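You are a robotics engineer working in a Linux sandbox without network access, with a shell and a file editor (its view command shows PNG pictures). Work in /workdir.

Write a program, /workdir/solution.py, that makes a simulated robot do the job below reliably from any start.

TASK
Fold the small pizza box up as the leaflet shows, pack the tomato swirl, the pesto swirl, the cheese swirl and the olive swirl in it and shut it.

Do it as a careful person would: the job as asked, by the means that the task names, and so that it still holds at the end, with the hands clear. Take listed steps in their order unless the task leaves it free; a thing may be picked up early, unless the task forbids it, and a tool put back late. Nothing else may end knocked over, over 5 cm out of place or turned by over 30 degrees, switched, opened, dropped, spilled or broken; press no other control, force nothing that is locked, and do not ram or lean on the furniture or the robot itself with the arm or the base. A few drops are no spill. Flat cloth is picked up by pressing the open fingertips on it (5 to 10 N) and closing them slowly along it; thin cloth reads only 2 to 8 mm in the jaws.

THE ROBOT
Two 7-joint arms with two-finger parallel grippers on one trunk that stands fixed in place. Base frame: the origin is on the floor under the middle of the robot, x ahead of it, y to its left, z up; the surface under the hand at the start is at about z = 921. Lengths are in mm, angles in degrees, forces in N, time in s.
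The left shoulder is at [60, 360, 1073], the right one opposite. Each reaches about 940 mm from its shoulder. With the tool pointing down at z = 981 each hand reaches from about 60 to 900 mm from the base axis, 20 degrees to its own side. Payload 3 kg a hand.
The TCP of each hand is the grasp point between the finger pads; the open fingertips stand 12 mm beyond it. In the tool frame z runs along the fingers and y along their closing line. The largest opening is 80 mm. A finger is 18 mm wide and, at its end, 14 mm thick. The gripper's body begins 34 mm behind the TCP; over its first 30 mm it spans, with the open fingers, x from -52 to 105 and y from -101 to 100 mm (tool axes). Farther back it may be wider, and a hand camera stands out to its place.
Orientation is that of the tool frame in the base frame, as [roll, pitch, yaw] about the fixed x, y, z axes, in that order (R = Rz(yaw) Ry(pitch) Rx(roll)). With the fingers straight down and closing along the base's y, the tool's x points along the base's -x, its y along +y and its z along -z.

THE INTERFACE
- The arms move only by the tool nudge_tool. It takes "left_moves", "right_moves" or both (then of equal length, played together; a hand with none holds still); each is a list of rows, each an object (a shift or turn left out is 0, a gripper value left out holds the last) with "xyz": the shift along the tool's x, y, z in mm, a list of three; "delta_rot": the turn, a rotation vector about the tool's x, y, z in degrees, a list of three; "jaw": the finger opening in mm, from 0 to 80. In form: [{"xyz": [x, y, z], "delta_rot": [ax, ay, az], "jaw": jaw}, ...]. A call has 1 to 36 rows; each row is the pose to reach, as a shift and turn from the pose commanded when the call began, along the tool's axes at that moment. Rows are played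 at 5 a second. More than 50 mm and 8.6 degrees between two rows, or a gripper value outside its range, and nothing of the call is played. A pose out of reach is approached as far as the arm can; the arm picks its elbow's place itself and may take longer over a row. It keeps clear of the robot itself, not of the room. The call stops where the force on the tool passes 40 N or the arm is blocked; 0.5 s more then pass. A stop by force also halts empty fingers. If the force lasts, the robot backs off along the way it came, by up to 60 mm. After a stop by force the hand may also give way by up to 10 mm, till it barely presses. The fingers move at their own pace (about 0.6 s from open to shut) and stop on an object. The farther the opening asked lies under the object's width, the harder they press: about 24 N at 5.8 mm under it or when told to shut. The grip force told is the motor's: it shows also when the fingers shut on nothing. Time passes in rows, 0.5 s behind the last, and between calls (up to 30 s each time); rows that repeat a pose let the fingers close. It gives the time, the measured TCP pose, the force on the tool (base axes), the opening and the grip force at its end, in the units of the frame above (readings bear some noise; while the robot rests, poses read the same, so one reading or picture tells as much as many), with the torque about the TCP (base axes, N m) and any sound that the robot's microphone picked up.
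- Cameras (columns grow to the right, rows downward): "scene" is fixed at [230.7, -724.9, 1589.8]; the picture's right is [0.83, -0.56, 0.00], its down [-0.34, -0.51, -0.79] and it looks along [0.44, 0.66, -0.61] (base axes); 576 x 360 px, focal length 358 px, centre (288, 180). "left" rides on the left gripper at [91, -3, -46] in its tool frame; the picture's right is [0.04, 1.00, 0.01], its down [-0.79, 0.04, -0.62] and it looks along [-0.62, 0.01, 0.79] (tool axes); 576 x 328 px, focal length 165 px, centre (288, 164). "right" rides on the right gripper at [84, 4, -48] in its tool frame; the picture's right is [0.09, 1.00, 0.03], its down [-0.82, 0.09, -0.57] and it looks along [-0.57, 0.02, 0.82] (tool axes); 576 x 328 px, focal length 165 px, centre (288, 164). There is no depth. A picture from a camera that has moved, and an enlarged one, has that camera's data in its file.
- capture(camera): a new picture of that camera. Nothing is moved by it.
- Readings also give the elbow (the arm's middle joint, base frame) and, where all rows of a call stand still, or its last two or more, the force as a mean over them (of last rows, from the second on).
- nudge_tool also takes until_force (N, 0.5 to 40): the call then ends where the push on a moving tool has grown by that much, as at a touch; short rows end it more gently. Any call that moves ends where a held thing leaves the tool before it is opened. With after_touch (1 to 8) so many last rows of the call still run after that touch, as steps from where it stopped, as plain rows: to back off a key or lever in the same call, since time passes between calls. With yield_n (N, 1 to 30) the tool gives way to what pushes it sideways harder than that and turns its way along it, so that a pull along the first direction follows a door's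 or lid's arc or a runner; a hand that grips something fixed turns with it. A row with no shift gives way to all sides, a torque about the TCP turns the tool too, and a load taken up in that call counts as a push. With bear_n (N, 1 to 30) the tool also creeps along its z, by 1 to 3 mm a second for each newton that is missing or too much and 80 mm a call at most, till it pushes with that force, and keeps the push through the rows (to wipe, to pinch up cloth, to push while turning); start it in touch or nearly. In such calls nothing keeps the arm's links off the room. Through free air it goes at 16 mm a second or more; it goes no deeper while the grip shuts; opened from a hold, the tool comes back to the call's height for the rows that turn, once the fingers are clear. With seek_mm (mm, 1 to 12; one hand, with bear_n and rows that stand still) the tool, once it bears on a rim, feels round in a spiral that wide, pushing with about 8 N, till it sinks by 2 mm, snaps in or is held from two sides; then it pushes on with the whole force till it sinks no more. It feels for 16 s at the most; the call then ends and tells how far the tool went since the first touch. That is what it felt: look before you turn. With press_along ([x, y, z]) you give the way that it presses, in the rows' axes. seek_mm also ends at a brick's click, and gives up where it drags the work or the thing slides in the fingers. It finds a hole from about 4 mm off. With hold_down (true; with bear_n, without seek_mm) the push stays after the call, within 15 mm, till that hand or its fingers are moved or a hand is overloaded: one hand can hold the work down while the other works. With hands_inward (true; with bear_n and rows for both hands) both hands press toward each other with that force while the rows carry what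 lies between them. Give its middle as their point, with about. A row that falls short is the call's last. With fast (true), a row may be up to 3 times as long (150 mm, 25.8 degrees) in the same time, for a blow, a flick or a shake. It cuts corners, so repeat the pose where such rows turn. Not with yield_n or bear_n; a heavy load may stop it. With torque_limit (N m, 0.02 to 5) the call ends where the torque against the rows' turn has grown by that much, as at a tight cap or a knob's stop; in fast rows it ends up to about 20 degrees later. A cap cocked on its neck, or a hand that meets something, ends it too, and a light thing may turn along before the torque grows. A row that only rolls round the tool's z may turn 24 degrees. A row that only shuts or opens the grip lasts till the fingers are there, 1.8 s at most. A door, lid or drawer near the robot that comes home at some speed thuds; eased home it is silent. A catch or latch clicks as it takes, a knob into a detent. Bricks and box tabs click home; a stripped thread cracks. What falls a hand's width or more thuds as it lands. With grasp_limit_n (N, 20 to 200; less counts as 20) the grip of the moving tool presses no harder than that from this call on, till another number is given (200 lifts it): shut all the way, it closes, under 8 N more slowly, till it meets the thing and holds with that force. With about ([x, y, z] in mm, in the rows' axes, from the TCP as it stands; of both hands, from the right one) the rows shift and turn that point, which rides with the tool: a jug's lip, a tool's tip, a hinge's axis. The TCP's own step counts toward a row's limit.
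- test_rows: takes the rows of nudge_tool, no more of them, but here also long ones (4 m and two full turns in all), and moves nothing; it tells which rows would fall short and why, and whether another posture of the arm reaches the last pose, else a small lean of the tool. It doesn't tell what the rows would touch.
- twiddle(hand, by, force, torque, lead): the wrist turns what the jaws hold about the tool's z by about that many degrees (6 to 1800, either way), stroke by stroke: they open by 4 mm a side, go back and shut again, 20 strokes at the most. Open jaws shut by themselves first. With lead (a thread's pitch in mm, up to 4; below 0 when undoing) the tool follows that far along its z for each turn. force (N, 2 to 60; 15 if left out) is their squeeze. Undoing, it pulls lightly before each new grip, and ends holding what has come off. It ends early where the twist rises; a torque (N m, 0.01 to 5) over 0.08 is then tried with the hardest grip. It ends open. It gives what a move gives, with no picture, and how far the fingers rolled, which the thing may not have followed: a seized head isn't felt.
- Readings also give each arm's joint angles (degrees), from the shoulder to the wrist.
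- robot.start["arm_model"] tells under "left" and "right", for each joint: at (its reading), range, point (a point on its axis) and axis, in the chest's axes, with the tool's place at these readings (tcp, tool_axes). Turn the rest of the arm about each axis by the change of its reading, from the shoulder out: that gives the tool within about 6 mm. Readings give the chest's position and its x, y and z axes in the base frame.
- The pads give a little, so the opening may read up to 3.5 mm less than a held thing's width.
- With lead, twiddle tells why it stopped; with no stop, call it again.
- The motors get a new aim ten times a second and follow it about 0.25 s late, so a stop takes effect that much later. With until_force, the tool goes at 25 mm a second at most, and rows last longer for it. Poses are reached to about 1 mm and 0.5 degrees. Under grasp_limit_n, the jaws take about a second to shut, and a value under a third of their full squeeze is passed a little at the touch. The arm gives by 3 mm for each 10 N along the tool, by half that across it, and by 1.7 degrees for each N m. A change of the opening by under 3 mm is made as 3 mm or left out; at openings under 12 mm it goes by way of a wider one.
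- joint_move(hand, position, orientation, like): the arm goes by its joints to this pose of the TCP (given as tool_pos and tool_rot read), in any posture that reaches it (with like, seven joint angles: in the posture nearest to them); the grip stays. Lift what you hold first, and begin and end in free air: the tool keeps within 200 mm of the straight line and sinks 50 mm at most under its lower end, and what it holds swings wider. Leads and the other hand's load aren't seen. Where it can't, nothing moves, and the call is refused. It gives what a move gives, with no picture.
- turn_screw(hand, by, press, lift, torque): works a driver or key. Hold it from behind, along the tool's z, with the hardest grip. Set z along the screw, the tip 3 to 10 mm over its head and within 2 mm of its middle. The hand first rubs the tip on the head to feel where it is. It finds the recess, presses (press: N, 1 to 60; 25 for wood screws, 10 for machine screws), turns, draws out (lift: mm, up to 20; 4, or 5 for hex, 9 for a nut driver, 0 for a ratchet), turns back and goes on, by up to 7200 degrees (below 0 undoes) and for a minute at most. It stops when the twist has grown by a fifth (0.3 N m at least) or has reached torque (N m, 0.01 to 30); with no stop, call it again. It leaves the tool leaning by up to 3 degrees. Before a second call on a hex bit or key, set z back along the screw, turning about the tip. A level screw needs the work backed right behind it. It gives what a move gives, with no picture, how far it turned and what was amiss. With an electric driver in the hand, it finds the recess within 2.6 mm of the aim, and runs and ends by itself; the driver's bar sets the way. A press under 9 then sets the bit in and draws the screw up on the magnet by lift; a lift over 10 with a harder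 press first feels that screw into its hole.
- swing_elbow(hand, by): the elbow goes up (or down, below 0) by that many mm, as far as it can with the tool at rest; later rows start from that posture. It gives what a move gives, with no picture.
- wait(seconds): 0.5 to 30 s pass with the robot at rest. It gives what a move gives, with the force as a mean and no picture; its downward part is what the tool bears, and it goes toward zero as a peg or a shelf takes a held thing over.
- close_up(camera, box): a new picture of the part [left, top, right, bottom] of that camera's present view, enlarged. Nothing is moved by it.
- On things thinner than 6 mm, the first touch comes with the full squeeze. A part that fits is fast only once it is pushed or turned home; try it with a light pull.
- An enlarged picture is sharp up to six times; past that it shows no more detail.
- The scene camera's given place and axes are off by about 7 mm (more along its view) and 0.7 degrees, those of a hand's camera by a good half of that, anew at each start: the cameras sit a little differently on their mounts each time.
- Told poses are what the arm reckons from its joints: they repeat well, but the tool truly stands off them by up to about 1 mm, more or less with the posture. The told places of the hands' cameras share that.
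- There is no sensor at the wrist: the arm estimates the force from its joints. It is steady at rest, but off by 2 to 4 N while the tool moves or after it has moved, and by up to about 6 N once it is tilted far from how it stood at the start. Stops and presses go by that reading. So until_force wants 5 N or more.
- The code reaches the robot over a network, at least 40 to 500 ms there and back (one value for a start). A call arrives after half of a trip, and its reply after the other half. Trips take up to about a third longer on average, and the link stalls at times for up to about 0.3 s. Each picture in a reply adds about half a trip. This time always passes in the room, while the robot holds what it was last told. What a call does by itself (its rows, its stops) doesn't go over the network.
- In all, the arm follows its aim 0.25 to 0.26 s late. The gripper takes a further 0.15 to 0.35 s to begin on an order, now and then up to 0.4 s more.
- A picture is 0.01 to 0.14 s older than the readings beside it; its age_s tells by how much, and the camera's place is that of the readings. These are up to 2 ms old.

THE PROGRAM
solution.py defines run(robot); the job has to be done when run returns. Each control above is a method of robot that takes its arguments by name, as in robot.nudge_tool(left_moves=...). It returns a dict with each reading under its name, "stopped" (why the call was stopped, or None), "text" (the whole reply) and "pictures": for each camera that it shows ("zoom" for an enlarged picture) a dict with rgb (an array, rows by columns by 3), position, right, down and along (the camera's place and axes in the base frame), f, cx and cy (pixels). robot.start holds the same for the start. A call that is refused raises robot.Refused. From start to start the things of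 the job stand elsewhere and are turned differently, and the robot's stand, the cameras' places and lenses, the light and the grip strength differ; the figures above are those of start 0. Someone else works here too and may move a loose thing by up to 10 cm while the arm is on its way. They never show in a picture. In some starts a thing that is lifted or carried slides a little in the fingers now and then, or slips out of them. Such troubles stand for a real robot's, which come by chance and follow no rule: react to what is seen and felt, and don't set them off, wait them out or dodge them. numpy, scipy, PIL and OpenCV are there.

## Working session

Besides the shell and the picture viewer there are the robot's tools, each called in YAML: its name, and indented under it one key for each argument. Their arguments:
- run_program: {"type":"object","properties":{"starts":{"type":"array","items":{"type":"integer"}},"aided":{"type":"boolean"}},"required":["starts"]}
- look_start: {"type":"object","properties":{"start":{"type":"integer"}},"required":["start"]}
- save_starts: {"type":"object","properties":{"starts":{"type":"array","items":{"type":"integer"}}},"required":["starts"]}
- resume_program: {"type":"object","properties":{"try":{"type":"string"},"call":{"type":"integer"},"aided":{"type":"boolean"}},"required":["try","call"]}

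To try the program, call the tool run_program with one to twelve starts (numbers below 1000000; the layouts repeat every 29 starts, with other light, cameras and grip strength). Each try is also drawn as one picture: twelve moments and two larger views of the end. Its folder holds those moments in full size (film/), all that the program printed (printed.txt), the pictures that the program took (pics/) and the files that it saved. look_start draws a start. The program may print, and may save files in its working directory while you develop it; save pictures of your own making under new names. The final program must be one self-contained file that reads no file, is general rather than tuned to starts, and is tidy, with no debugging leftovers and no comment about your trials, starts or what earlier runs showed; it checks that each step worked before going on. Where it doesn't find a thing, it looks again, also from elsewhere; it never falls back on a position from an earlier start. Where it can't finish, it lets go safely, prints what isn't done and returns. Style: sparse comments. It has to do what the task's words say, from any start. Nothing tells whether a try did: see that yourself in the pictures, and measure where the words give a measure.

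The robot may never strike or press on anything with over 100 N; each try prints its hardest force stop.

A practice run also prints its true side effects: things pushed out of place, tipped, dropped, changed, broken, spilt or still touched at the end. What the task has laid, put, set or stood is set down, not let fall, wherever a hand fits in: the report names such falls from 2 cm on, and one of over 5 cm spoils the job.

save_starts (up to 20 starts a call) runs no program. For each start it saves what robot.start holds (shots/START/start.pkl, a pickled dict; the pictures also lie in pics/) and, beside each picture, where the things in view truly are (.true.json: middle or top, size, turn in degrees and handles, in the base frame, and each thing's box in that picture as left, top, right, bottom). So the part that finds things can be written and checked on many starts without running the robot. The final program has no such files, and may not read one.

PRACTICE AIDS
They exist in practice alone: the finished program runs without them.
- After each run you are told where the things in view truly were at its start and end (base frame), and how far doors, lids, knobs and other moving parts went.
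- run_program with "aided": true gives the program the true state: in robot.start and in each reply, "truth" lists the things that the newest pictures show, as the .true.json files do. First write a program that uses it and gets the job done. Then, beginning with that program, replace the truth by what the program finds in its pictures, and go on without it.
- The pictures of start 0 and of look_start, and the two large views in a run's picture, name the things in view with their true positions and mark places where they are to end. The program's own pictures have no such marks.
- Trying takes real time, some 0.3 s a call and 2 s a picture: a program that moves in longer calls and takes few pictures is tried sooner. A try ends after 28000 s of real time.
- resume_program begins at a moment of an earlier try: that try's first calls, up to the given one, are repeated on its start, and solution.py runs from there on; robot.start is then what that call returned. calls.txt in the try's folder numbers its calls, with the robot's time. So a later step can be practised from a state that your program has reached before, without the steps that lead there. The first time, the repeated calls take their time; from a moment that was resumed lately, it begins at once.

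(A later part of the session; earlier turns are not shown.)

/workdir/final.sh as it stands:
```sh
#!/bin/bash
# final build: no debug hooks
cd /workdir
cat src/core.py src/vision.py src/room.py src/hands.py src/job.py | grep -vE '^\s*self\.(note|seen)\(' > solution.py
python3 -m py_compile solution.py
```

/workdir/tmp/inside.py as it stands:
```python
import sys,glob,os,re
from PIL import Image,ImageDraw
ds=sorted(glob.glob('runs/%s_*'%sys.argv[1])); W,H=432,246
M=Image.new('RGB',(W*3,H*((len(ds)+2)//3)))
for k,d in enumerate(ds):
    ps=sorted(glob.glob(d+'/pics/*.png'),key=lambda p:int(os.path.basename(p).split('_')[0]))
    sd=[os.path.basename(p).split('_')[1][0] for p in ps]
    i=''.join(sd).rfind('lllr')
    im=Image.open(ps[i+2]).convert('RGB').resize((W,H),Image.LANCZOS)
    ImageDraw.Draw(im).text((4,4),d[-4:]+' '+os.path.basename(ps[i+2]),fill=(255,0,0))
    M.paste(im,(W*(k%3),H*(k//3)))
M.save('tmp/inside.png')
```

run_program:
  starts: [3143,3147,3150,3156,3158,3132,3136,3148,3149,3153,3155,3159]

```text
start 3143: the program ran to its end; ended at 1052 s after 487 calls; force stops 0; side effects: bm plunger tipped; bm plunger on the floor; picture: runs/114_start3143/film.png
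truly, at the start (base frame, mm): small pizza box middle [706.0, -202.0, 921.0], turned 121.0 degrees; tomato swirl middle [776.0, 222.0, 943.0], turned -111.0 degrees; small pizza box inside top [704.0, -203.0, 922.0], turned 121.0 degrees; pesto swirl middle [858.0, 227.0, 943.0], turned 54.0 degrees; cheese swirl middle [846.0, 321.0, 943.0], turned -61.0 degrees; olive swirl middle [720.0, 280.0, 943.0], turned 130.0 degrees; small pizza box back wall middle [606.0, -262.0, 921.0], turned to -0.0 degrees (shut 90.0, open 0.0); small serving board middle [798.0, 269.0, 926.0], turned -75.0 degrees; small pizza box left back ear middle [664.0, -358.0, 921.0], turned to 0.0 degrees (shut 90.0, open 0.0); small pizza box lid middle [510.0, -320.0, 921.0], turned to 0.0 degrees (shut 90.0, open 0.0); small pizza box right back ear middle [548.0, -166.0, 921.0], turned to 0.0 degrees (shut 90.0, open 0.0); small pizza box left lid wing middle [560.0, -409.0, 921.0], turned to 0.0 degrees (shut 90.0, open 0.0); small pizza box left side middle [764.0, -298.0, 921.0], turned to 0.0 degrees (shut 90.0, open 0.0); small pizza box right lid wing middle [454.0, -235.0, 921.0], turned to 0.0 degrees (shut 90.0, open 0.0); small pizza box right side middle [648.0, -106.0, 921.0], turned to 0.0 degrees (shut 90.0, open 0.0); small pizza box lid flap middle [418.0, -376.0, 921.0], turned to 0.0 degrees (shut 90.0, open 0.0)
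truly, at the end (base frame, mm): small pizza box lid middle [616.0, -119.0, 973.0], turned to 91.8 degrees (shut 90.0, open 0.0); small pizza box right lid wing middle [670.0, -58.0, 953.0], turned to 93.3 degrees (shut 90.0, open 0.0); small pizza box left lid wing middle [568.0, -184.0, 953.0], turned to 93.6 degrees (shut 90.0, open 0.0); small pizza box right side middle [676.0, -56.0, 947.0], turned to 89.2 degrees (shut 90.0, open 0.0); small pizza box left side middle [567.0, -191.0, 947.0], turned to 89.2 degrees (shut 90.0, open 0.0); small pizza box wall top middle [691.0, -179.0, 972.0], turned to 89.9 degrees (shut 90.0, open 0.0); small pizza box back wall middle [550.0, -65.0, 947.0], turned to 87.6 degrees (shut 90.0, open 0.0); small pizza box inner wall middle [688.0, -177.0, 947.0], turned to 89.3 degrees (shut 90.0, open 0.0); small pizza box front wall middle [693.0, -181.0, 947.0], turned to 89.4 degrees (shut 90.0, open 0.0); small serving board middle [798.0, 269.0, 926.0], turned -75.0 degrees
truly, parts that move: small pizza box back wall turns from 90 (shut) to 0 (open) degrees: -0 at the start, -0.2 to 90.7 on the way, 87.6 at the end; small pizza box left back ear turns from 90 (shut) to 0 (open) degrees: 0 at the start, -7.8 to 163.8 on the way, 90.4 at the end; small pizza box lid turns from 90 (shut) to 0 (open) degrees: 0 at the start, -2.8 to 91.9 on the way, 91.8 at the end; small pizza box right back ear turns from 90 (shut) to 0 (open) degrees: 0 at the start, -4.5 to 165.1 on the way, 90.4 at the end; small pizza box left lid wing turns from 90 (shut) to 0 (open) degrees: 0 at the start, 0 to 160.2 on the way, 93.6 at the end; small pizza box left side turns from 90 (shut) to 0 (open) degrees: 0 at the start, 0 to 138.4 on the way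, 89.2 at the end; small pizza box right lid wing turns from 90 (shut) to 0 (open) degrees: 0 at the start, 0 to 159.8 on the way, 93.3 at the end; small pizza box right side turns from 90 (shut) to 0 (open) degrees: 0 at the start, -0.2 to 136.7 on the way, 89.2 at the end
The box is folded, packed and shut.

start 3147: the program ran to its end; ended at 1066 s after 483 calls; force stops 1, the hardest at 40 N; side effects: bm yoke tipped; bm yoke on the floor; picture: runs/114_start3147/film.png
truly, at the start (base frame, mm): small pizza box middle [652.0, -165.0, 923.0], turned 55.0 degrees; tomato swirl middle [617.0, 194.0, 946.0], turned 0.0 degrees; small pizza box inside top [651.0, -164.0, 925.0], turned 55.0 degrees; pesto swirl middle [671.0, 247.0, 946.0], turned -160.0 degrees; cheese swirl middle [572.0, 295.0, 946.0], turned 114.0 degrees; olive swirl middle [671.0, 350.0, 946.0], turned 131.0 degrees; small pizza box left side middle [587.0, -257.0, 923.0], turned to 0.0 degrees (shut 90.0, open 0.0); small pizza box back wall middle [556.0, -98.0, 923.0], turned to -0.0 degrees (shut 90.0, open 0.0); small pizza box left back ear middle [492.0, -190.0, 923.0], turned to 0.0 degrees (shut 90.0, open 0.0); small serving board middle [643.0, 271.0, 928.0], turned -166.0 degrees; small pizza box right side middle [717.0, -74.0, 923.0], turned to 0.0 degrees (shut 90.0, open 0.0); small pizza box front wall middle [748.0, -233.0, 923.0], turned to -0.0 degrees (shut 90.0, open 0.0); small pizza box right back ear middle [621.0, -7.0, 923.0], turned to 0.0 degrees (shut 90.0, open 0.0); small pizza box left front ear middle [683.0, -325.0, 923.0], turned to -0.0 degrees (shut 90.0, open 0.0); small pizza box wall top middle [771.0, -250.0, 923.0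], turned to -0.0 degrees (shut 90.0, open 0.0); small pizza box lid middle [465.0, -33.0, 923.0], turned to 0.0 degrees (shut 90.0, open 0.0)
truly, at the end (base frame, mm): small pizza box lid middle [588.0, -146.0, 975.0], turned to 92.2 degrees (shut 90.0, open 0.0); small pizza box right lid wing middle [644.0, -89.0, 955.0], turned to 96.2 degrees (shut 90.0, open 0.0); small pizza box left lid wing middle [538.0, -208.0, 955.0], turned to 96.8 degrees (shut 90.0, open 0.0); small pizza box right side middle [651.0, -86.0, 949.0], turned to 89.2 degrees (shut 90.0, open 0.0); small pizza box left side middle [536.0, -216.0, 949.0], turned to 89.2 degrees (shut 90.0, open 0.0); small pizza box wall top middle [659.0, -210.0, 975.0], turned to 85.1 degrees (shut 90.0, open 0.0); small pizza box back wall middle [524.0, -89.0, 949.0], turned to 87.6 degrees (shut 90.0, open 0.0); small pizza box inner wall middle [657.0, -207.0, 950.0], turned to 94.1 degrees (shut 90.0, open 0.0); small pizza box front wall middle [662.0, -212.0, 949.0], turned to 89.5 degrees (shut 90.0, open 0.0); small serving board middle [643.0, 271.0, 928.0], turned -166.0 degrees
truly, parts that move: small pizza box left side turns from 90 (shut) to 0 (open) degrees: 0 at the start, 0 to 138.3 on the way, 89.2 at the end; small pizza box back wall turns from 90 (shut) to 0 (open) degrees: -0 at the start, -0 to 90.5 on the way, 87.6 at the end; small pizza box left back ear turns from 90 (shut) to 0 (open) degrees: 0 at the start, -7.7 to 159.4 on the way, 89.6 at the end; small pizza box right side turns from 90 (shut) to 0 (open) degrees: 0 at the start, 0 to 136.9 on the way, 89.2 at the end; small pizza box front wall turns from 90 (shut) to 0 (open) degrees: -0 at the start, -0 to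 90.5 on the way, 89.5 at the end; small pizza box right back ear turns from 90 (shut) to 0 (open) degrees: 0 at the start, -4.8 to 163.9 on the way, 89.6 at the end; small pizza box left front ear turns from 90 (shut) to 0 (open) degrees: -0 at the start, -7.7 to 147.6 on the way, 89.6 at the end; small pizza box wall top turns from 90 (shut) to 0 (open) degrees: -0 at the start, -0.1 to 85.2 on the way, 85.1 at the end
A move failed: a hand was stopped
The box is folded, packed and shut.

start 3150: the program ran to its end; ended at 1128 s after 466 calls; force stops 0; side effects: none; picture: runs/114_start3150/film.png
truly, at the start (base frame, mm): small pizza box middle [477.0, -269.0, 927.0], turned 83.0 degrees; tomato swirl middle [717.0, 299.0, 949.0], turned 61.0 degrees; small pizza box inside top [475.0, -269.0, 929.0], turned 83.0 degrees; pesto swirl middle [674.0, 194.0, 949.0], turned 66.0 degrees; cheese swirl middle [614.0, 245.0, 949.0], turned -60.0 degrees; olive swirl middle [648.0, 352.0, 949.0], turned 108.0 degrees; small serving board middle [670.0, 275.0, 932.0], turned -126.0 degrees; small pizza box right side middle [490.0, -157.0, 927.0], turned to -0.0 degrees (shut 90.0, open 0.0); small pizza box right front ear middle [606.0, -171.0, 927.0], turned to -0.0 degrees (shut 90.0, open 0.0); small pizza box front wall middle [594.0, -282.0, 927.0], turned to -0.0 degrees (shut 90.0, open 0.0); small pizza box right back ear middle [374.0, -144.0, 927.0], turned to 0.0 degrees (shut 90.0, open 0.0); small pizza box wall top middle [622.0, -285.0, 927.0], turned to -0.0 degrees (shut 90.0, open 0.0); small pizza box back wall middle [360.0, -256.0, 927.0], turned to -0.0 degrees (shut 90.0, open 0.0); small pizza box inner wall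 middle [650.0, -289.0, 927.0], turned to 0.0 degrees (shut 90.0, open 0.0); small pizza box left side middle [464.0, -380.0, 927.0], turned to -0.0 degrees (shut 90.0, open 0.0); small pizza box left front ear middle [581.0, -394.0, 927.0], turned to -0.0 degrees (shut 90.0, open 0.0)
truly, at the end (base frame, mm): small pizza box middle [548.0, -172.0, 927.0], turned 35.0 degrees; small pizza box lid middle [544.0, -167.0, 979.0], turned to 91.3 degrees (shut 90.0, open 0.0); small pizza box left lid wing middle [481.0, -216.0, 960.0], turned to 96.6 degrees (shut 90.0, open 0.0); small pizza box right lid wing middle [612.0, -123.0, 959.0], turned to 94.8 degrees (shut 90.0, open 0.0); small pizza box left side middle [477.0, -222.0, 953.0], turned to 89.2 degrees (shut 90.0, open 0.0); small pizza box right side middle [619.0, -122.0, 953.0], turned to 89.2 degrees (shut 90.0, open 0.0); small pizza box wall top middle [599.0, -244.0, 978.0], turned to 90.4 degrees (shut 90.0, open 0.0); small pizza box back wall middle [494.0, -97.0, 953.0], turned to 88.0 degrees (shut 90.0, open 0.0); small pizza box inner wall middle [597.0, -241.0, 953.0], turned to 88.8 degrees (shut 90.0, open 0.0); small pizza box front wall middle [601.0, -247.0, 953.0], turned to 89.4 degrees (shut 90.0, open 0.0); pop-up socket tower middle [599.0, -527.0, 990.0], slid to 160.0 (shut 0.0, open -6.0)
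truly, parts that move: small pizza box right side turns from 90 (shut) to 0 (open) degrees: -0 at the start, -0 to 137.2 on the way, 89.2 at the end; small pizza box right front ear turns from 90 (shut) to 0 (open) degrees: -0 at the start, -5.4 to 145.7 on the way, 89.6 at the end; small pizza box front wall turns from 90 (shut) to 0 (open) degrees: -0 at the start, -0 to 90.5 on the way, 89.4 at the end; small pizza box right back ear turns from 90 (shut) to 0 (open) degrees: 0 at the start, -5.3 to 171.8 on the way, 93.5 at the end; small pizza box wall top turns from 90 (shut) to 0 (open) degrees: -0 at the start, -0 to 97.9 on the way, 90.4 at the end; small pizza box back wall turns from 90 (shut) to 0 (open) degrees: -0 at the start, -0 to 90.7 on the way, 88 at the end; small pizza box inner wall turns from 90 (shut) to 0 (open) degrees: 0 at the start, 0 to 107.1 on the way, 88.8 at the end; small pizza box left side turns from 90 (shut) to 0 (open) degrees: -0 at the start, -0 to 138.9 on the way, 89.2 at the end
The box is folded, packed and shut.

start 3156: the program ran to its end; ended at 1084 s after 505 calls; force stops 1, the hardest at 40 N; side effects: none; picture: runs/114_start3156/film.png
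truly, at the start (base frame, mm): small pizza box middle [736.0, 60.0, 931.0], turned -178.0 degrees; tomato swirl middle [641.0, 337.0, 954.0], turned 67.0 degrees; small pizza box inside top [736.0, 58.0, 932.0], turned -178.0 degrees; pesto swirl middle [544.0, 338.0, 954.0], turned -78.0 degrees; cheese swirl middle [567.0, 421.0, 954.0], turned -82.0 degrees; olive swirl middle [640.0, 415.0, 954.0], turned -79.0 degrees; small pizza box right back ear middle [628.0, -61.0, 931.0], turned to 0.0 degrees (shut 90.0, open 0.0); small pizza box right side middle [624.0, 56.0, 931.0], turned to 0.0 degrees (shut 90.0, open 0.0); small pizza box right lid wing middle [642.0, -177.0, 931.0], turned to 0.0 degrees (shut 90.0, open 0.0); small pizza box right front ear middle [620.0, 173.0, 931.0], turned to -0.0 degrees (shut 90.0, open 0.0); small serving board middle [598.0, 394.0, 935.0], turned 94.0 degrees; small pizza box back wall middle [740.0, -58.0, 931.0], turned to -0.0 degrees (shut 90.0, open 0.0); small pizza box lid middle [744.0, -170.0, 931.0], turned to 0.0 degrees (shut 90.0, open 0.0); small pizza box front wall middle [732.0, 177.0, 931.0], turned to -0.0 degrees (shut 90.0, open 0.0); small pizza box wall top middle [731.0, 206.0, 931.0], turned to -0.0 degrees (shut 90.0, open 0.0); small pizza box inner wall middle [730.0, 234.0, 931.0], turned to -0.0 degrees (shut 90.0, open 0.0)
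truly, at the end (base frame, mm): small pizza box lid middle [588.0, -119.0, 982.0], turned to 91.8 degrees (shut 90.0, open 0.0); small pizza box right lid wing middle [633.0, -52.0, 963.0], turned to 94.9 degrees (shut 90.0, open 0.0); small pizza box left lid wing middle [548.0, -189.0, 963.0], turned to 94.3 degrees (shut 90.0, open 0.0); small pizza box right side middle [639.0, -48.0, 957.0], turned to 89.2 degrees (shut 90.0, open 0.0); small pizza box left side middle [548.0, -196.0, 957.0], turned to 89.2 degrees (shut 90.0, open 0.0); small pizza box wall top middle [669.0, -169.0, 982.0], turned to 90.5 degrees (shut 90.0, open 0.0); small pizza box lid flap middle [662.0, -165.0, 962.0], turned to 87.9 degrees (shut 90.0, open 0.0); small pizza box back wall middle [515.0, -74.0, 957.0], turned to 87.9 degrees (shut 90.0, open 0.0); small pizza box inner wall middle [666.0, -167.0, 957.0], turned to 88.7 degrees (shut 90.0, open 0.0); small pizza box front wall middle [672.0, -171.0, 957.0], turned to 89.4 degrees (shut 90.0, open 0.0); pop-up socket tower middle [759.0, -419.0, 993.0], slid to 160.0 (shut 0.0, open -6.0)
truly, parts that move: small pizza box right back ear turns from 90 (shut) to 0 (open) degrees: 0 at the start, -5.7 to 167 on the way, 92.6 at the end; small pizza box right side turns from 90 (shut) to 0 (open) degrees: 0 at the start, 0 to 137.4 on the way, 89.2 at the end; small pizza box right lid wing turns from 90 (shut) to 0 (open) degrees: 0 at the start, -0.1 to 162 on the way, 94.9 at the end; small pizza box right front ear turns from 90 (shut) to 0 (open) degrees: -0 at the start, -5.7 to 152.8 on the way, 89.6 at the end; small pizza box back wall turns from 90 (shut) to 0 (open) degrees: -0 at the start, -0 to 90.7 on the way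, 87.9 at the end; small pizza box lid turns from 90 (shut) to 0 (open) degrees: 0 at the start, -2.5 to 91.8 on the way, 91.8 at the end; small pizza box front wall turns from 90 (shut) to 0 (open) degrees: -0 at the start, -0 to 90.5 on the way, 89.4 at the end; small pizza box wall top turns from 90 (shut) to 0 (open) degrees: -0 at the start, -0.1 to 98.3 on the way, 90.5 at the end
A move failed: a hand was stopped
A move failed: the swirl has left the fingers
The box is folded, packed and shut.

start 3158: the program ran to its end; ended at 1015 s after 446 calls; force stops 0; side effects: none; picture: runs/114_start3158/film.png
truly, at the start (base frame, mm): small pizza box middle [706.0, -223.0, 919.0], turned 60.0 degrees; tomato swirl middle [759.0, 195.0, 940.0], turned -152.0 degrees; small pizza box inside top [704.0, -223.0, 920.0], turned 60.0 degrees; pesto swirl middle [742.0, 267.0, 940.0], turned -112.0 degrees; cheese swirl middle [852.0, 218.0, 940.0], turned -30.0 degrees; olive swirl middle [851.0, 287.0, 940.0], turned -65.0 degrees; small pizza box lid middle [506.0, -110.0, 919.0], turned to 0.0 degrees (shut 90.0, open 0.0); small pizza box back wall middle [604.0, -165.0, 919.0], turned to -0.0 degrees (shut 90.0, open 0.0); small pizza box left lid wing middle [453.0, -197.0, 919.0], turned to 0.0 degrees (shut 90.0, open 0.0); small pizza box right lid wing middle [554.0, -20.0, 919.0], turned to 0.0 degrees (shut 90.0, open 0.0); small pizza box left back ear middle [549.0, -263.0, 919.0], turned to 0.0 degrees (shut 90.0, open 0.0); small pizza box right back ear middle [660.0, -68.0, 919.0], turned to 0.0 degrees (shut 90.0, open 0.0); small pizza box lid flap middle [413.0, -57.0, 919.0], turned to 0.0 degrees (shut 90.0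, open 0.0); small pizza box left side middle [650.0, -321.0, 919.0], turned to 0.0 degrees (shut 90.0, open 0.0); small pizza box right side middle [761.0, -126.0, 919.0], turned to 0.0 degrees (shut 90.0, open 0.0); small serving board middle [785.0, 254.0, 923.0], turned -82.0 degrees
truly, at the end (base frame, mm): small pizza box lid middle [616.0, -120.0, 971.0], turned to 91.4 degrees (shut 90.0, open 0.0); small pizza box right lid wing middle [670.0, -60.0, 951.0], turned to 96.7 degrees (shut 90.0, open 0.0); small pizza box left lid wing middle [569.0, -183.0, 951.0], turned to 97.7 degrees (shut 90.0, open 0.0); small pizza box right side middle [676.0, -57.0, 945.0], turned to 89.2 degrees (shut 90.0, open 0.0); small pizza box left side middle [566.0, -191.0, 945.0], turned to 89.2 degrees (shut 90.0, open 0.0); small pizza box wall top middle [690.0, -180.0, 970.0], turned to 90.2 degrees (shut 90.0, open 0.0); small pizza box back wall middle [550.0, -65.0, 945.0], turned to 88.1 degrees (shut 90.0, open 0.0); small pizza box inner wall middle [687.0, -178.0, 945.0], turned to 89.0 degrees (shut 90.0, open 0.0); small pizza box front wall middle [692.0, -182.0, 945.0], turned to 89.4 degrees (shut 90.0, open 0.0); small serving board middle [785.0, 254.0, 923.0], turned -82.0 degrees
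truly, parts that move: small pizza box lid turns from 90 (shut) to 0 (open) degrees: 0 at the start, -2.6 to 91.4 on the way, 91.4 at the end; small pizza box back wall turns from 90 (shut) to 0 (open) degrees: -0 at the start, -0.2 to 90.8 on the way, 88.1 at the end; small pizza box left lid wing turns from 90 (shut) to 0 (open) degrees: 0 at the start, 0 to 168.1 on the way, 97.7 at the end; small pizza box right lid wing turns from 90 (shut) to 0 (open) degrees: 0 at the start, 0 to 164.9 on the way, 96.7 at the end; small pizza box left back ear turns from 90 (shut) to 0 (open) degrees: 0 at the start, -8.1 to 172 on the way, 94.3 at the end; small pizza box right back ear turns from 90 (shut) to 0 (open) degrees: 0 at the start, -6.4 to 172 on the way, 94.3 at the end; small pizza box lid flap turns from 90 (shut) to 0 (open) degrees: 0 at the start, 0 to 119.8 on the way, 88.3 at the end; small pizza box left side turns from 90 (shut) to 0 (open) degrees: 0 at the start, 0 to 138.5 on the way, 89.2 at the end
The box is folded, packed and shut.

start 3132: the program ran to its end; ended at 1118 s after 479 calls; force stops 0; side effects: none; picture: runs/114_start3132/film.png
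truly, at the start (base frame, mm): small pizza box middle [673.0, -105.0, 923.0], turned 148.0 degrees; tomato swirl middle [665.0, 279.0, 945.0], turned -73.0 degrees; small pizza box inside top [672.0, -107.0, 924.0], turned 148.0 degrees; pesto swirl middle [760.0, 356.0, 945.0], turned 73.0 degrees; cheese swirl middle [762.0, 291.0, 945.0], turned -5.0 degrees; olive swirl middle [696.0, 372.0, 945.0], turned -161.0 degrees; small pizza box back wall middle [611.0, -204.0, 923.0], turned to -0.0 degrees (shut 90.0, open 0.0); small pizza box right back ear middle [516.0, -144.0, 923.0], turned to 0.0 degrees (shut 90.0, open 0.0); small serving board middle [731.0, 327.0, 927.0], turned 72.0 degrees; small pizza box right side middle [578.0, -45.0, 923.0], turned to 0.0 degrees (shut 90.0, open 0.0); small pizza box lid middle [551.0, -299.0, 923.0], turned to 0.0 degrees (shut 90.0, open 0.0); small pizza box right lid wing middle [463.0, -248.0, 923.0], turned to 0.0 degrees (shut 90.0, open 0.0); small pizza box left back ear middle [706.0, -264.0, 923.0], turned to 0.0 degrees (shut 90.0, open 0.0); small pizza box left side middle [768.0, -165.0, 923.0], turned to 0.0 degrees (shut 90.0, open 0.0); small pizza box front wall middle [736.0, -6.0, 923.0], turned to -0.0 degrees (shut 90.0, open 0.0); small pizza box right front ear middle [641.0, 54.0, 923.0], turned to -0.0 degrees (shut 90.0, open 0.0)
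truly, at the end (base frame, mm): small pizza box lid middle [605.0, -129.0, 974.0], turned to 91.9 degrees (shut 90.0, open 0.0); small pizza box right lid wing middle [660.0, -71.0, 954.0], turned to 94.3 degrees (shut 90.0, open 0.0); small pizza box left lid wing middle [556.0, -192.0, 954.0], turned to 96.6 degrees (shut 90.0, open 0.0); small pizza box left side middle [554.0, -200.0, 948.0], turned to 89.2 degrees (shut 90.0, open 0.0); small pizza box right side middle [667.0, -68.0, 948.0], turned to 89.2 degrees (shut 90.0, open 0.0); small pizza box back wall middle [540.0, -73.0, 948.0], turned to 87.8 degrees (shut 90.0, open 0.0); small pizza box wall top middle [677.0, -192.0, 974.0], turned to 90.6 degrees (shut 90.0, open 0.0); small pizza box inner wall middle [675.0, -189.0, 948.0], turned to 88.6 degrees (shut 90.0, open 0.0); small pizza box front wall middle [680.0, -194.0, 948.0], turned to 89.4 degrees (shut 90.0, open 0.0); pop-up socket tower middle [714.0, -516.0, 985.0], slid to 160.0 (shut 0.0, open -6.0)
truly, parts that move: small pizza box back wall turns from 90 (shut) to 0 (open) degrees: -0 at the start, -0.1 to 90.7 on the way, 87.8 at the end; small pizza box right back ear turns from 90 (shut) to 0 (open) degrees: 0 at the start, -6 to 166.5 on the way, 91.8 at the end; small pizza box right side turns from 90 (shut) to 0 (open) degrees: 0 at the start, 0 to 137.5 on the way, 89.2 at the end; small pizza box lid turns from 90 (shut) to 0 (open) degrees: 0 at the start, -2.6 to 91.9 on the way, 91.9 at the end; small pizza box right lid wing turns from 90 (shut) to 0 (open) degrees: 0 at the start, 0 to 160.5 on the way, 94.3 at the end; small pizza box left back ear turns from 90 (shut) to 0 (open) degrees: 0 at the start, -6.7 to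 166.5 on the way, 91.9 at the end; small pizza box left side turns from 90 (shut) to 0 (open) degrees: 0 at the start, 0 to 137.8 on the way, 89.2 at the end; small pizza box front wall turns from 90 (shut) to 0 (open) degrees: -0 at the start, -0 to 90.5 on the way, 89.4 at the end
A move failed: the swirl has left the fingers
The box is folded, packed and shut.

start 3136: the program ran to its end; ended at 987 s after 449 calls; force stops 0; side effects: none; picture: runs/114_start3136/film.png
truly, at the start (base frame, mm): small pizza box middle [611.0, -277.0, 923.0], turned 41.0 degrees; tomato swirl middle [808.0, 195.0, 946.0], turned 105.0 degrees; small pizza box inside top [610.0, -276.0, 924.0], turned 41.0 degrees; pesto swirl middle [709.0, 183.0, 946.0], turned 80.0 degrees; cheese swirl middle [793.0, 105.0, 946.0], turned 162.0 degrees; olive swirl middle [680.0, 124.0, 946.0], turned 26.0 degrees; small serving board middle [746.0, 163.0, 928.0], turned 90.0 degrees; small pizza box left side middle [526.0, -350.0, 923.0], turned to 0.0 degrees (shut 90.0, open 0.0); small pizza box back wall middle [535.0, -188.0, 923.0], turned to -0.0 degrees (shut 90.0, open 0.0); small pizza box right side middle [697.0, -204.0, 923.0], turned to 0.0 degrees (shut 90.0, open 0.0); small pizza box front wall middle [688.0, -366.0, 923.0], turned to -0.0 degrees (shut 90.0, open 0.0); small pizza box wall top middle [706.0, -388.0, 923.0], turned to -0.0 degrees (shut 90.0, open 0.0); small pizza box left back ear middle [450.0, -261.0, 923.0], turned to 0.0 degrees (shut 90.0, open 0.0); small pizza box right back ear middle [620.0, -115.0, 923.0], turned to 0.0 degrees (shut 90.0, open 0.0); small pizza box left front ear middle [603.0, -439.0, 923.0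], turned to -0.0 degrees (shut 90.0, open 0.0); small pizza box right front ear middle [773.0, -293.0, 923.0], turned to -0.0 degrees (shut 90.0, open 0.0)
truly, at the end (base frame, mm): small pizza box lid middle [605.0, -129.0, 975.0], turned to 91.7 degrees (shut 90.0, open 0.0); small pizza box right lid wing middle [659.0, -70.0, 955.0], turned to 96.2 degrees (shut 90.0, open 0.0); small pizza box left lid wing middle [556.0, -194.0, 955.0], turned to 93.0 degrees (shut 90.0, open 0.0); small pizza box right side middle [666.0, -67.0, 948.0], turned to 89.3 degrees (shut 90.0, open 0.0); small pizza box left side middle [555.0, -200.0, 948.0], turned to 89.2 degrees (shut 90.0, open 0.0); small pizza box wall top middle [679.0, -190.0, 974.0], turned to 90.2 degrees (shut 90.0, open 0.0); small pizza box back wall middle [539.0, -74.0, 948.0], turned to 87.7 degrees (shut 90.0, open 0.0); small pizza box inner wall middle [676.0, -188.0, 949.0], turned to 89.0 degrees (shut 90.0, open 0.0); small pizza box front wall middle [681.0, -192.0, 948.0], turned to 89.4 degrees (shut 90.0, open 0.0); small serving board middle [746.0, 163.0, 928.0], turned 90.0 degrees; box leaflet middle [985.0, 81.0, 1054.0], turned -102.0 degrees
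truly, parts that move: small pizza box left side turns from 90 (shut) to 0 (open) degrees: 0 at the start, 0 to 137 on the way, 89.2 at the end; small pizza box back wall turns from 90 (shut) to 0 (open) degrees: -0 at the start, -0.2 to 90.7 on the way, 87.7 at the end; small pizza box right side turns from 90 (shut) to 0 (open) degrees: 0 at the start, 0 to 137.6 on the way, 89.3 at the end; small pizza box front wall turns from 90 (shut) to 0 (open) degrees: -0 at the start, -0 to 90.5 on the way, 89.4 at the end; small pizza box wall top turns from 90 (shut) to 0 (open) degrees: -0 at the start, -0.1 to 98.2 on the way, 90.2 at the end; small pizza box left back ear turns from 90 (shut) to 0 (open) degrees: 0 at the start, -4.9 to 167.1 on the way, 91 at the end; small pizza box right back ear turns from 90 (shut) to 0 (open) degrees: 0 at the start, -6.2 to 168.1 on the way, 91.2 at the end; small pizza box left front ear turns from 90 (shut) to 0 (open) degrees: -0 at the start, -4.9 to 141.6 on the way, 89.6 at the end
The box is folded, packed and shut.

start 3148: the program ran to its end; ended at 1317 s after 516 calls; force stops 0; side effects: none; picture: runs/114_start3148/film.png
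truly, at the start (base frame, mm): small pizza box middle [583.0, -303.0, 934.0], turned -88.0 degrees; tomato swirl middle [668.0, 202.0, 957.0], turned 39.0 degrees; small pizza box inside top [584.0, -303.0, 935.0], turned -88.0 degrees; pesto swirl middle [668.0, 82.0, 957.0], turned 107.0 degrees; cheese swirl middle [773.0, 112.0, 957.0], turned 158.0 degrees; olive swirl middle [772.0, 196.0, 957.0], turned 144.0 degrees; small serving board middle [719.0, 141.0, 938.0], turned -92.0 degrees; small pizza box left side middle [578.0, -191.0, 934.0], turned to 0.0 degrees (shut 90.0, open 0.0); small pizza box left back ear middle [695.0, -187.0, 934.0], turned to 0.0 degrees (shut 90.0, open 0.0); small pizza box left front ear middle [461.0, -195.0, 934.0], turned to -0.0 degrees (shut 90.0, open 0.0); small pizza box back wall middle [700.0, -299.0, 934.0], turned to -0.0 degrees (shut 90.0, open 0.0); box leaflet middle [955.0, 167.0, 1065.0], turned -89.0 degrees; small pizza box front wall middle [465.0, -307.0, 934.0], turned to -0.0 degrees (shut 90.0, open 0.0); small pizza box wall top middle [437.0, -308.0, 934.0], turned to -0.0 degrees (shut 90.0, open 0.0); small pizza box inner wall middle [408.0, -309.0, 934.0], turned to -0.0 degrees (shut 90.0, open 0.0); small pizza box right side middle [587.0, -415.0, 934.0], turned to 0.0 degrees (shut 90.0, open 0.0)
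truly, at the end (base frame, mm): small pizza box lid middle [595.0, -138.0, 986.0], turned to 91.7 degrees (shut 90.0, open 0.0); small pizza box right lid wing middle [650.0, -79.0, 966.0], turned to 95.3 degrees (shut 90.0, open 0.0); small pizza box left lid wing middle [545.0, -202.0, 966.0], turned to 93.5 degrees (shut 90.0, open 0.0); small pizza box left side middle [544.0, -208.0, 959.0], turned to 89.2 degrees (shut 90.0, open 0.0); small pizza box right side middle [657.0, -76.0, 959.0], turned to 89.2 degrees (shut 90.0, open 0.0); small pizza box back wall middle [530.0, -82.0, 959.0], turned to 87.6 degrees (shut 90.0, open 0.0); small pizza box wall top middle [667.0, -200.0, 985.0], turned to 90.3 degrees (shut 90.0, open 0.0); small pizza box inner wall middle [664.0, -197.0, 959.0], turned to 88.9 degrees (shut 90.0, open 0.0); small pizza box front wall middle [670.0, -202.0, 959.0], turned to 89.4 degrees (shut 90.0, open 0.0); small serving board middle [719.0, 141.0, 938.0], turned -92.0 degrees; box leaflet middle [955.0, 167.0, 1065.0], turned -89.0 degrees
truly, parts that move: small pizza box left side turns from 90 (shut) to 0 (open) degrees: 0 at the start, 0 to 138.5 on the way, 89.2 at the end; small pizza box left back ear turns from 90 (shut) to 0 (open) degrees: 0 at the start, -8.2 to 165 on the way, 91.1 at the end; small pizza box left front ear turns from 90 (shut) to 0 (open) degrees: -0 at the start, -8.2 to 143.3 on the way, 89.6 at the end; small pizza box back wall turns from 90 (shut) to 0 (open) degrees: -0 at the start, -0 to 90.7 on the way, 87.6 at the end; small pizza box front wall turns from 90 (shut) to 0 (open) degrees: -0 at the start, -0 to 90.5 on the way, 89.4 at the end; small pizza box wall top turns from 90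 (shut) to 0 (open) degrees: -0 at the start, -0.1 to 97.8 on the way, 90.3 at the end; small pizza box inner wall turns from 90 (shut) to 0 (open) degrees: -0 at the start, -0 to 109.1 on the way, 88.9 at the end; small pizza box right side turns from 90 (shut) to 0 (open) degrees: 0 at the start, 0 to 137.6 on the way, 89.2 at the end
The box is folded, packed and shut.

start 3149: the program ran to its end; ended at 1118 s after 478 calls; force stops 0; side effects: none; picture: runs/114_start3149/film.png
truly, at the start (base frame, mm): small pizza box middle [699.0, -216.0, 917.0], turned 54.0 degrees; tomato swirl middle [595.0, 264.0, 939.0], turned 61.0 degrees; small pizza box inside top [697.0, -215.0, 918.0], turned 54.0 degrees; pesto swirl middle [672.0, 254.0, 939.0], turned -7.0 degrees; cheese swirl middle [585.0, 130.0, 939.0], turned -17.0 degrees; olive swirl middle [671.0, 156.0, 939.0], turned -18.0 degrees; small serving board middle [635.0, 197.0, 921.0], turned 87.0 degrees; small pizza box left back ear middle [538.0, -239.0, 917.0], turned to 0.0 degrees (shut 90.0, open 0.0); small pizza box left side middle [633.0, -307.0, 917.0], turned to 0.0 degrees (shut 90.0, open 0.0); small pizza box back wall middle [603.0, -147.0, 917.0], turned to -0.0 degrees (shut 90.0, open 0.0); small pizza box left lid wing middle [450.0, -163.0, 917.0], turned to 0.0 degrees (shut 90.0, open 0.0); small pizza box lid middle [512.0, -82.0, 917.0], turned to 0.0 degrees (shut 90.0, open 0.0); small pizza box left front ear middle [729.0, -375.0, 917.0], turned to -0.0 degrees (shut 90.0, open 0.0); small pizza box right lid wing middle [569.0, 3.0, 917.0], turned to 0.0 degrees (shut 90.0, open 0.0); small pizza box right back ear middle [669.0, -57.0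, 917.0], turned to 0.0 degrees (shut 90.0, open 0.0); small pizza box front wall middle [794.0, -284.0, 917.0], turned to -0.0 degrees (shut 90.0, open 0.0)
truly, at the end (base frame, mm): small pizza box lid middle [575.0, -176.0, 969.0], turned to 91.9 degrees (shut 90.0, open 0.0); small pizza box left lid wing middle [522.0, -236.0, 949.0], turned to 94.5 degrees (shut 90.0, open 0.0); small pizza box right lid wing middle [633.0, -121.0, 949.0], turned to 95.6 degrees (shut 90.0, open 0.0); small pizza box left side middle [520.0, -244.0, 942.0], turned to 89.2 degrees (shut 90.0, open 0.0); small pizza box right side middle [641.0, -118.0, 942.0], turned to 89.2 degrees (shut 90.0, open 0.0); small pizza box back wall middle [514.0, -117.0, 942.0], turned to 87.5 degrees (shut 90.0, open 0.0); small pizza box wall top middle [644.0, -242.0, 968.0], turned to 89.6 degrees (shut 90.0, open 0.0); small pizza box inner wall middle [642.0, -240.0, 943.0], turned to 89.6 degrees (shut 90.0, open 0.0); small pizza box front wall middle [647.0, -245.0, 942.0], turned to 89.4 degrees (shut 90.0, open 0.0); small serving board middle [635.0, 197.0, 921.0], turned 87.0 degrees; pop-up socket tower middle [664.0, -546.0, 979.0], slid to 160.0 (shut 0.0, open -6.0)
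truly, parts that move: small pizza box left back ear turns from 90 (shut) to 0 (open) degrees: 0 at the start, -8.7 to 165.7 on the way, 89.4 at the end; small pizza box left side turns from 90 (shut) to 0 (open) degrees: 0 at the start, 0 to 138.8 on the way, 89.2 at the end; small pizza box back wall turns from 90 (shut) to 0 (open) degrees: -0 at the start, -0 to 90.7 on the way, 87.5 at the end; small pizza box left lid wing turns from 90 (shut) to 0 (open) degrees: 0 at the start, 0 to 161.7 on the way, 94.5 at the end; small pizza box lid turns from 90 (shut) to 0 (open) degrees: 0 at the start, -2.5 to 91.9 on the way, 91.9 at the end; small pizza box left front ear turns from 90 (shut) to 0 (open) degrees: -0 at the start, -8.7 to 143.1 on the way, 89.6 at the end; small pizza box right lid wing turns from 90 (shut) to 0 (open) degrees: 0 at the start, 0 to 163.8 on the way, 95.6 at the end; small pizza box right back ear turns from 90 (shut) to 0 (open) degrees: 0 at the start, -4 to 164.1 on the way, 89.4 at the end
The box is folded, packed and shut.

start 3153: the program ran to its end; ended at 1049 s after 458 calls; force stops 0; side effects: none; picture: runs/114_start3153/film.png
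truly, at the start (base frame, mm): small pizza box middle [759.0, -283.0, 936.0], turned 41.0 degrees; tomato swirl middle [754.0, 270.0, 958.0], turned -111.0 degrees; small pizza box inside top [758.0, -282.0, 938.0], turned 41.0 degrees; pesto swirl middle [726.0, 177.0, 958.0], turned 59.0 degrees; cheese swirl middle [647.0, 214.0, 958.0], turned 7.0 degrees; olive swirl middle [675.0, 350.0, 958.0], turned 34.0 degrees; small pizza box left lid wing middle [529.0, -175.0, 936.0], turned to 0.0 degrees (shut 90.0, open 0.0); small serving board middle [706.0, 264.0, 941.0], turned 158.0 degrees; small pizza box lid middle [608.0, -111.0, 936.0], turned to 0.0 degrees (shut 90.0, open 0.0); small pizza box lid flap middle [538.0, -30.0, 936.0], turned to 0.0 degrees (shut 90.0, open 0.0); small pizza box left back ear middle [598.0, -269.0, 936.0], turned to 0.0 degrees (shut 90.0, open 0.0); small pizza box back wall middle [682.0, -195.0, 936.0], turned to -0.0 degrees (shut 90.0, open 0.0); small pizza box right lid wing middle [683.0, -41.0, 936.0], turned to 0.0 degrees (shut 90.0, open 0.0); small pizza box right back ear middle [767.0, -122.0, 936.0], turned to 0.0 degrees (shut 90.0, open 0.0); small pizza box left side middle [675.0, -357.0, 936.0], turned to 0.0 degrees (shut 90.0, open 0.0)
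truly, at the end (base frame, mm): small pizza box lid middle [557.0, -178.0, 988.0], turned to 91.7 degrees (shut 90.0, open 0.0); small pizza box left lid wing middle [502.0, -237.0, 968.0], turned to 94.4 degrees (shut 90.0, open 0.0); small pizza box right lid wing middle [616.0, -124.0, 968.0], turned to 95.4 degrees (shut 90.0, open 0.0); small pizza box left side middle [500.0, -244.0, 962.0], turned to 89.2 degrees (shut 90.0, open 0.0); small pizza box right side middle [623.0, -122.0, 962.0], turned to 89.2 degrees (shut 90.0, open 0.0); small pizza box back wall middle [496.0, -117.0, 962.0], turned to 87.8 degrees (shut 90.0, open 0.0); small pizza box wall top middle [624.0, -246.0, 987.0], turned to 90.2 degrees (shut 90.0, open 0.0); small pizza box inner wall middle [621.0, -243.0, 962.0], turned to 89.0 degrees (shut 90.0, open 0.0); small pizza box front wall middle [626.0, -248.0, 962.0], turned to 89.4 degrees (shut 90.0, open 0.0); pop-up socket tower middle [649.0, -542.0, 999.0], slid to 160.0 (shut 0.0, open -6.0)
truly, parts that move: small pizza box left lid wing turns from 90 (shut) to 0 (open) degrees: 0 at the start, 0 to 160.9 on the way, 94.4 at the end; small pizza box lid turns from 90 (shut) to 0 (open) degrees: 0 at the start, -3 to 91.7 on the way, 91.7 at the end; small pizza box lid flap turns from 90 (shut) to 0 (open) degrees: 0 at the start, -0.1 to 120.2 on the way, 88 at the end; small pizza box left back ear turns from 90 (shut) to 0 (open) degrees: 0 at the start, -7 to 166.8 on the way, 91.9 at the end; small pizza box back wall turns from 90 (shut) to 0 (open) degrees: -0 at the start, -0 to 90.7 on the way, 87.8 at the end; small pizza box right lid wing turns from 90 (shut) to 0 (open) degrees: 0 at the start, 0 to 162.7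 on the way, 95.4 at the end; small pizza box right back ear turns from 90 (shut) to 0 (open) degrees: 0 at the start, -5.7 to 165.9 on the way, 92 at the end; small pizza box left side turns from 90 (shut) to 0 (open) degrees: 0 at the start, -0.1 to 138 on the way, 89.2 at the end
The box is folded, packed and shut.

start 3155: the program ran to its end; ended at 1100 s after 471 calls; force stops 0; side effects: none; picture: runs/114_start3155/film.png
truly, at the start (base frame, mm): small pizza box middle [641.0, -226.0, 918.0], turned 49.0 degrees; tomato swirl middle [736.0, 172.0, 942.0], turned 3.0 degrees; small pizza box inside top [640.0, -225.0, 919.0], turned 49.0 degrees; pesto swirl middle [793.0, 211.0, 942.0], turned 20.0 degrees; cheese swirl middle [676.0, 274.0, 942.0], turned 24.0 degrees; olive swirl middle [752.0, 317.0, 942.0], turned -91.0 degrees; small pizza box lid middle [467.0, -77.0, 918.0], turned to 0.0 degrees (shut 90.0, open 0.0); small pizza box left lid wing middle [398.0, -153.0, 918.0], turned to 0.0 degrees (shut 90.0, open 0.0); small pizza box back wall middle [552.0, -150.0, 918.0], turned to -0.0 degrees (shut 90.0, open 0.0); small pizza box right lid wing middle [531.0, 2.0, 918.0], turned to 0.0 degrees (shut 90.0, open 0.0); small pizza box left back ear middle [480.0, -236.0, 918.0], turned to 0.0 degrees (shut 90.0, open 0.0); small pizza box lid flap middle [385.0, -7.0, 918.0], turned to 0.0 degrees (shut 90.0, open 0.0); small pizza box right back ear middle [625.0, -65.0, 918.0], turned to 0.0 degrees (shut 90.0, open 0.0); small pizza box left side middle [568.0, -312.0, 918.0], turned to 0.0 degrees (shut 90.0, open 0.0); small serving board middle [736.0, 238.0, 923.0], turned 32.0 degrees; small pizza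 box right side middle [714.0, -141.0, 918.0], turned to 0.0 degrees (shut 90.0, open 0.0)
truly, at the end (base frame, mm): small pizza box lid middle [616.0, -118.0, 969.0], turned to 91.8 degrees (shut 90.0, open 0.0); small pizza box left lid wing middle [569.0, -183.0, 949.0], turned to 95.9 degrees (shut 90.0, open 0.0); small pizza box right lid wing middle [669.0, -58.0, 950.0], turned to 96.7 degrees (shut 90.0, open 0.0); small pizza box left side middle [567.0, -190.0, 944.0], turned to 89.2 degrees (shut 90.0, open 0.0); small pizza box right side middle [676.0, -54.0, 944.0], turned to 89.2 degrees (shut 90.0, open 0.0); small pizza box wall top middle [690.0, -178.0, 969.0], turned to 90.6 degrees (shut 90.0, open 0.0); small pizza box back wall middle [549.0, -64.0, 944.0], turned to 87.9 degrees (shut 90.0, open 0.0); small pizza box lid flap middle [684.0, -173.0, 949.0], turned to 87.9 degrees (shut 90.0, open 0.0); small pizza box inner wall middle [687.0, -175.0, 944.0], turned to 88.6 degrees (shut 90.0, open 0.0); small pizza box front wall middle [693.0, -180.0, 944.0], turned to 89.4 degrees (shut 90.0, open 0.0); small serving board middle [736.0, 238.0, 923.0], turned 32.0 degrees; box leaflet middle [998.0, 182.0, 1049.0], turned -86.0 degrees
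truly, parts that move: small pizza box lid turns from 90 (shut) to 0 (open) degrees: 0 at the start, -2.8 to 91.8 on the way, 91.8 at the end; small pizza box left lid wing turns from 90 (shut) to 0 (open) degrees: 0 at the start, 0 to 163.1 on the way, 95.9 at the end; small pizza box back wall turns from 90 (shut) to 0 (open) degrees: -0 at the start, -0.1 to 90.8 on the way, 87.9 at the end; small pizza box right lid wing turns from 90 (shut) to 0 (open) degrees: 0 at the start, 0 to 165.2 on the way, 96.7 at the end; small pizza box left back ear turns from 90 (shut) to 0 (open) degrees: 0 at the start, -7.9 to 168.2 on the way, 93 at the end; small pizza box lid flap turns from 90 (shut) to 0 (open) degrees: 0 at the start, 0 to 119.9 on the way, 87.9 at the end; small pizza box right back ear turns from 90 (shut) to 0 (open) degrees: 0 at the start, -6.1 to 169.6 on the way, 93.1 at the end; small pizza box left side turns from 90 (shut) to 0 (open) degrees: 0 at the start, 0 to 138.4 on the way, 89.2 at the end
A move failed: the swirl has left the fingers
The box is folded, packed and shut.

start 3159: the program ran to its end; ended at 1157 s after 488 calls; force stops 1, the hardest at 40 N; side effects: none; picture: runs/114_start3159/film.png
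truly, at the start (base frame, mm): small pizza box middle [618.0, -231.0, 929.0], turned 122.0 degrees; tomato swirl middle [730.0, 324.0, 952.0], turned 113.0 degrees; small pizza box inside top [616.0, -232.0, 931.0], turned 122.0 degrees; pesto swirl middle [589.0, 272.0, 952.0], turned -59.0 degrees; cheese swirl middle [666.0, 367.0, 952.0], turned 115.0 degrees; olive swirl middle [675.0, 228.0, 952.0], turned 25.0 degrees; small pizza box right side middle [559.0, -135.0, 929.0], turned to 0.0 degrees (shut 90.0, open 0.0); small pizza box front wall middle [717.0, -169.0, 929.0], turned to -0.0 degrees (shut 90.0, open 0.0); small pizza box back wall middle [518.0, -292.0, 929.0], turned to -0.0 degrees (shut 90.0, open 0.0); small pizza box right front ear middle [659.0, -74.0, 929.0], turned to -0.0 degrees (shut 90.0, open 0.0); small pizza box wall top middle [742.0, -154.0, 929.0], turned to -0.0 degrees (shut 90.0, open 0.0); small pizza box left side middle [676.0, -326.0, 929.0], turned to 0.0 degrees (shut 90.0, open 0.0); small pizza box right back ear middle [459.0, -196.0, 929.0], turned to 0.0 degrees (shut 90.0, open 0.0); small pizza box inner wall middle [766.0, -139.0, 929.0], turned to -0.0 degrees (shut 90.0, open 0.0); small pizza box left front ear middle [776.0, -265.0, 929.0], turned to -0.0 degrees (shut 90.0, open 0.0); small pizza box left back ear middle [577.0, -387.0, 929.0], turned to 0.0 degrees (shut 90.0, open 0.0)
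truly, at the end (base frame, mm): small pizza box lid middle [556.0, -178.0, 981.0], turned to 91.9 degrees (shut 90.0, open 0.0); small pizza box left lid wing middle [501.0, -238.0, 961.0], turned to 95.1 degrees (shut 90.0, open 0.0); small pizza box right lid wing middle [615.0, -124.0, 961.0], turned to 95.0 degrees (shut 90.0, open 0.0); small pizza box left side middle [499.0, -245.0, 955.0], turned to 89.2 degrees (shut 90.0, open 0.0); small pizza box right side middle [622.0, -122.0, 955.0], turned to 89.2 degrees (shut 90.0, open 0.0); small pizza box back wall middle [495.0, -118.0, 955.0], turned to 87.7 degrees (shut 90.0, open 0.0); small pizza box wall top middle [623.0, -246.0, 980.0], turned to 89.6 degrees (shut 90.0, open 0.0); small pizza box inner wall middle [620.0, -243.0, 955.0], turned to 89.6 degrees (shut 90.0, open 0.0); small pizza box front wall middle [625.0, -248.0, 955.0], turned to 89.4 degrees (shut 90.0, open 0.0); pop-up socket tower middle [652.0, -535.0, 992.0], slid to 160.0 (shut 0.0, open -6.0)
truly, parts that move: small pizza box right side turns from 90 (shut) to 0 (open) degrees: 0 at the start, -0.2 to 138.1 on the way, 89.2 at the end; small pizza box front wall turns from 90 (shut) to 0 (open) degrees: -0 at the start, -0 to 90.5 on the way, 89.4 at the end; small pizza box back wall turns from 90 (shut) to 0 (open) degrees: -0 at the start, -0.1 to 90.7 on the way, 87.7 at the end; small pizza box right front ear turns from 90 (shut) to 0 (open) degrees: -0 at the start, -7.2 to 151.5 on the way, 89.6 at the end; small pizza box wall top turns from 90 (shut) to 0 (open) degrees: -0 at the start, -0 to 89.7 on the way, 89.6 at the end; small pizza box left side turns from 90 (shut) to 0 (open) degrees: 0 at the start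, 0 to 137 on the way, 89.2 at the end; small pizza box right back ear turns from 90 (shut) to 0 (open) degrees: 0 at the start, -7.2 to 166.1 on the way, 91.5 at the end; small pizza box inner wall turns from 90 (shut) to 0 (open) degrees: -0 at the start, -0 to 110.7 on the way, 89.6 at the end
A move failed: a hand was stopped
The box is folded, packed and shut.
```

```bash
cd /workdir && python3 tmp/inside.py 114 && cat > tmp/slips.py <<'E'
import sys,glob,os,json
from PIL import Image,ImageDraw
for s in sys.argv[1:]:
    d='runs/114_start'+s
    ps=sorted(glob.glob(d+'/pics/*.png'),key=lambda p:int(os.path.basename(p).split('_')[0]))
    sd=''.join(os.path.basename(p).split('_')[1][0] for p in ps)
    a=sd.find('lllll',sd.find('rrrr')); b=sd.rfind('lllr')+2
    L=[p for p in ps[a:b] if 'left' in p]; W,H=256,146; n=6
    M=Image.new('RGB',(W*n,H*((len(L)+n-1)//n)))
    for k,p in enumerate(L):
        im=Image.open(p).convert('RGB').resize((W,H),Image.LANCZOS)
        ImageDraw.Draw(im).text((4,4),os.path.basename(p)[:3],fill=(255,0,0)); M.paste(im,(W*(k%n),H*(k//n)))
    M.save('tmp/slip%s.png'%s)
E
python3 tmp/slips.py 3156 3132 3155
printf 'def run(robot):\n    for _ in range(40):\n        robot.wait(seconds=30)\n' > solution.py
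```

```text
(no output)
```

resume_program:
  try: "114_start3143"
  call: 0

```text
refused: call: 1 to 487 in that try
```

resume_program:
  try: "114_start3147"
  call: 0

```text
refused: call: 1 to 483 in that try
```

```bash
cd /workdir && ./final.sh && cmp solution.py tmp/final_110.py && echo restored
```

```text
restored
```

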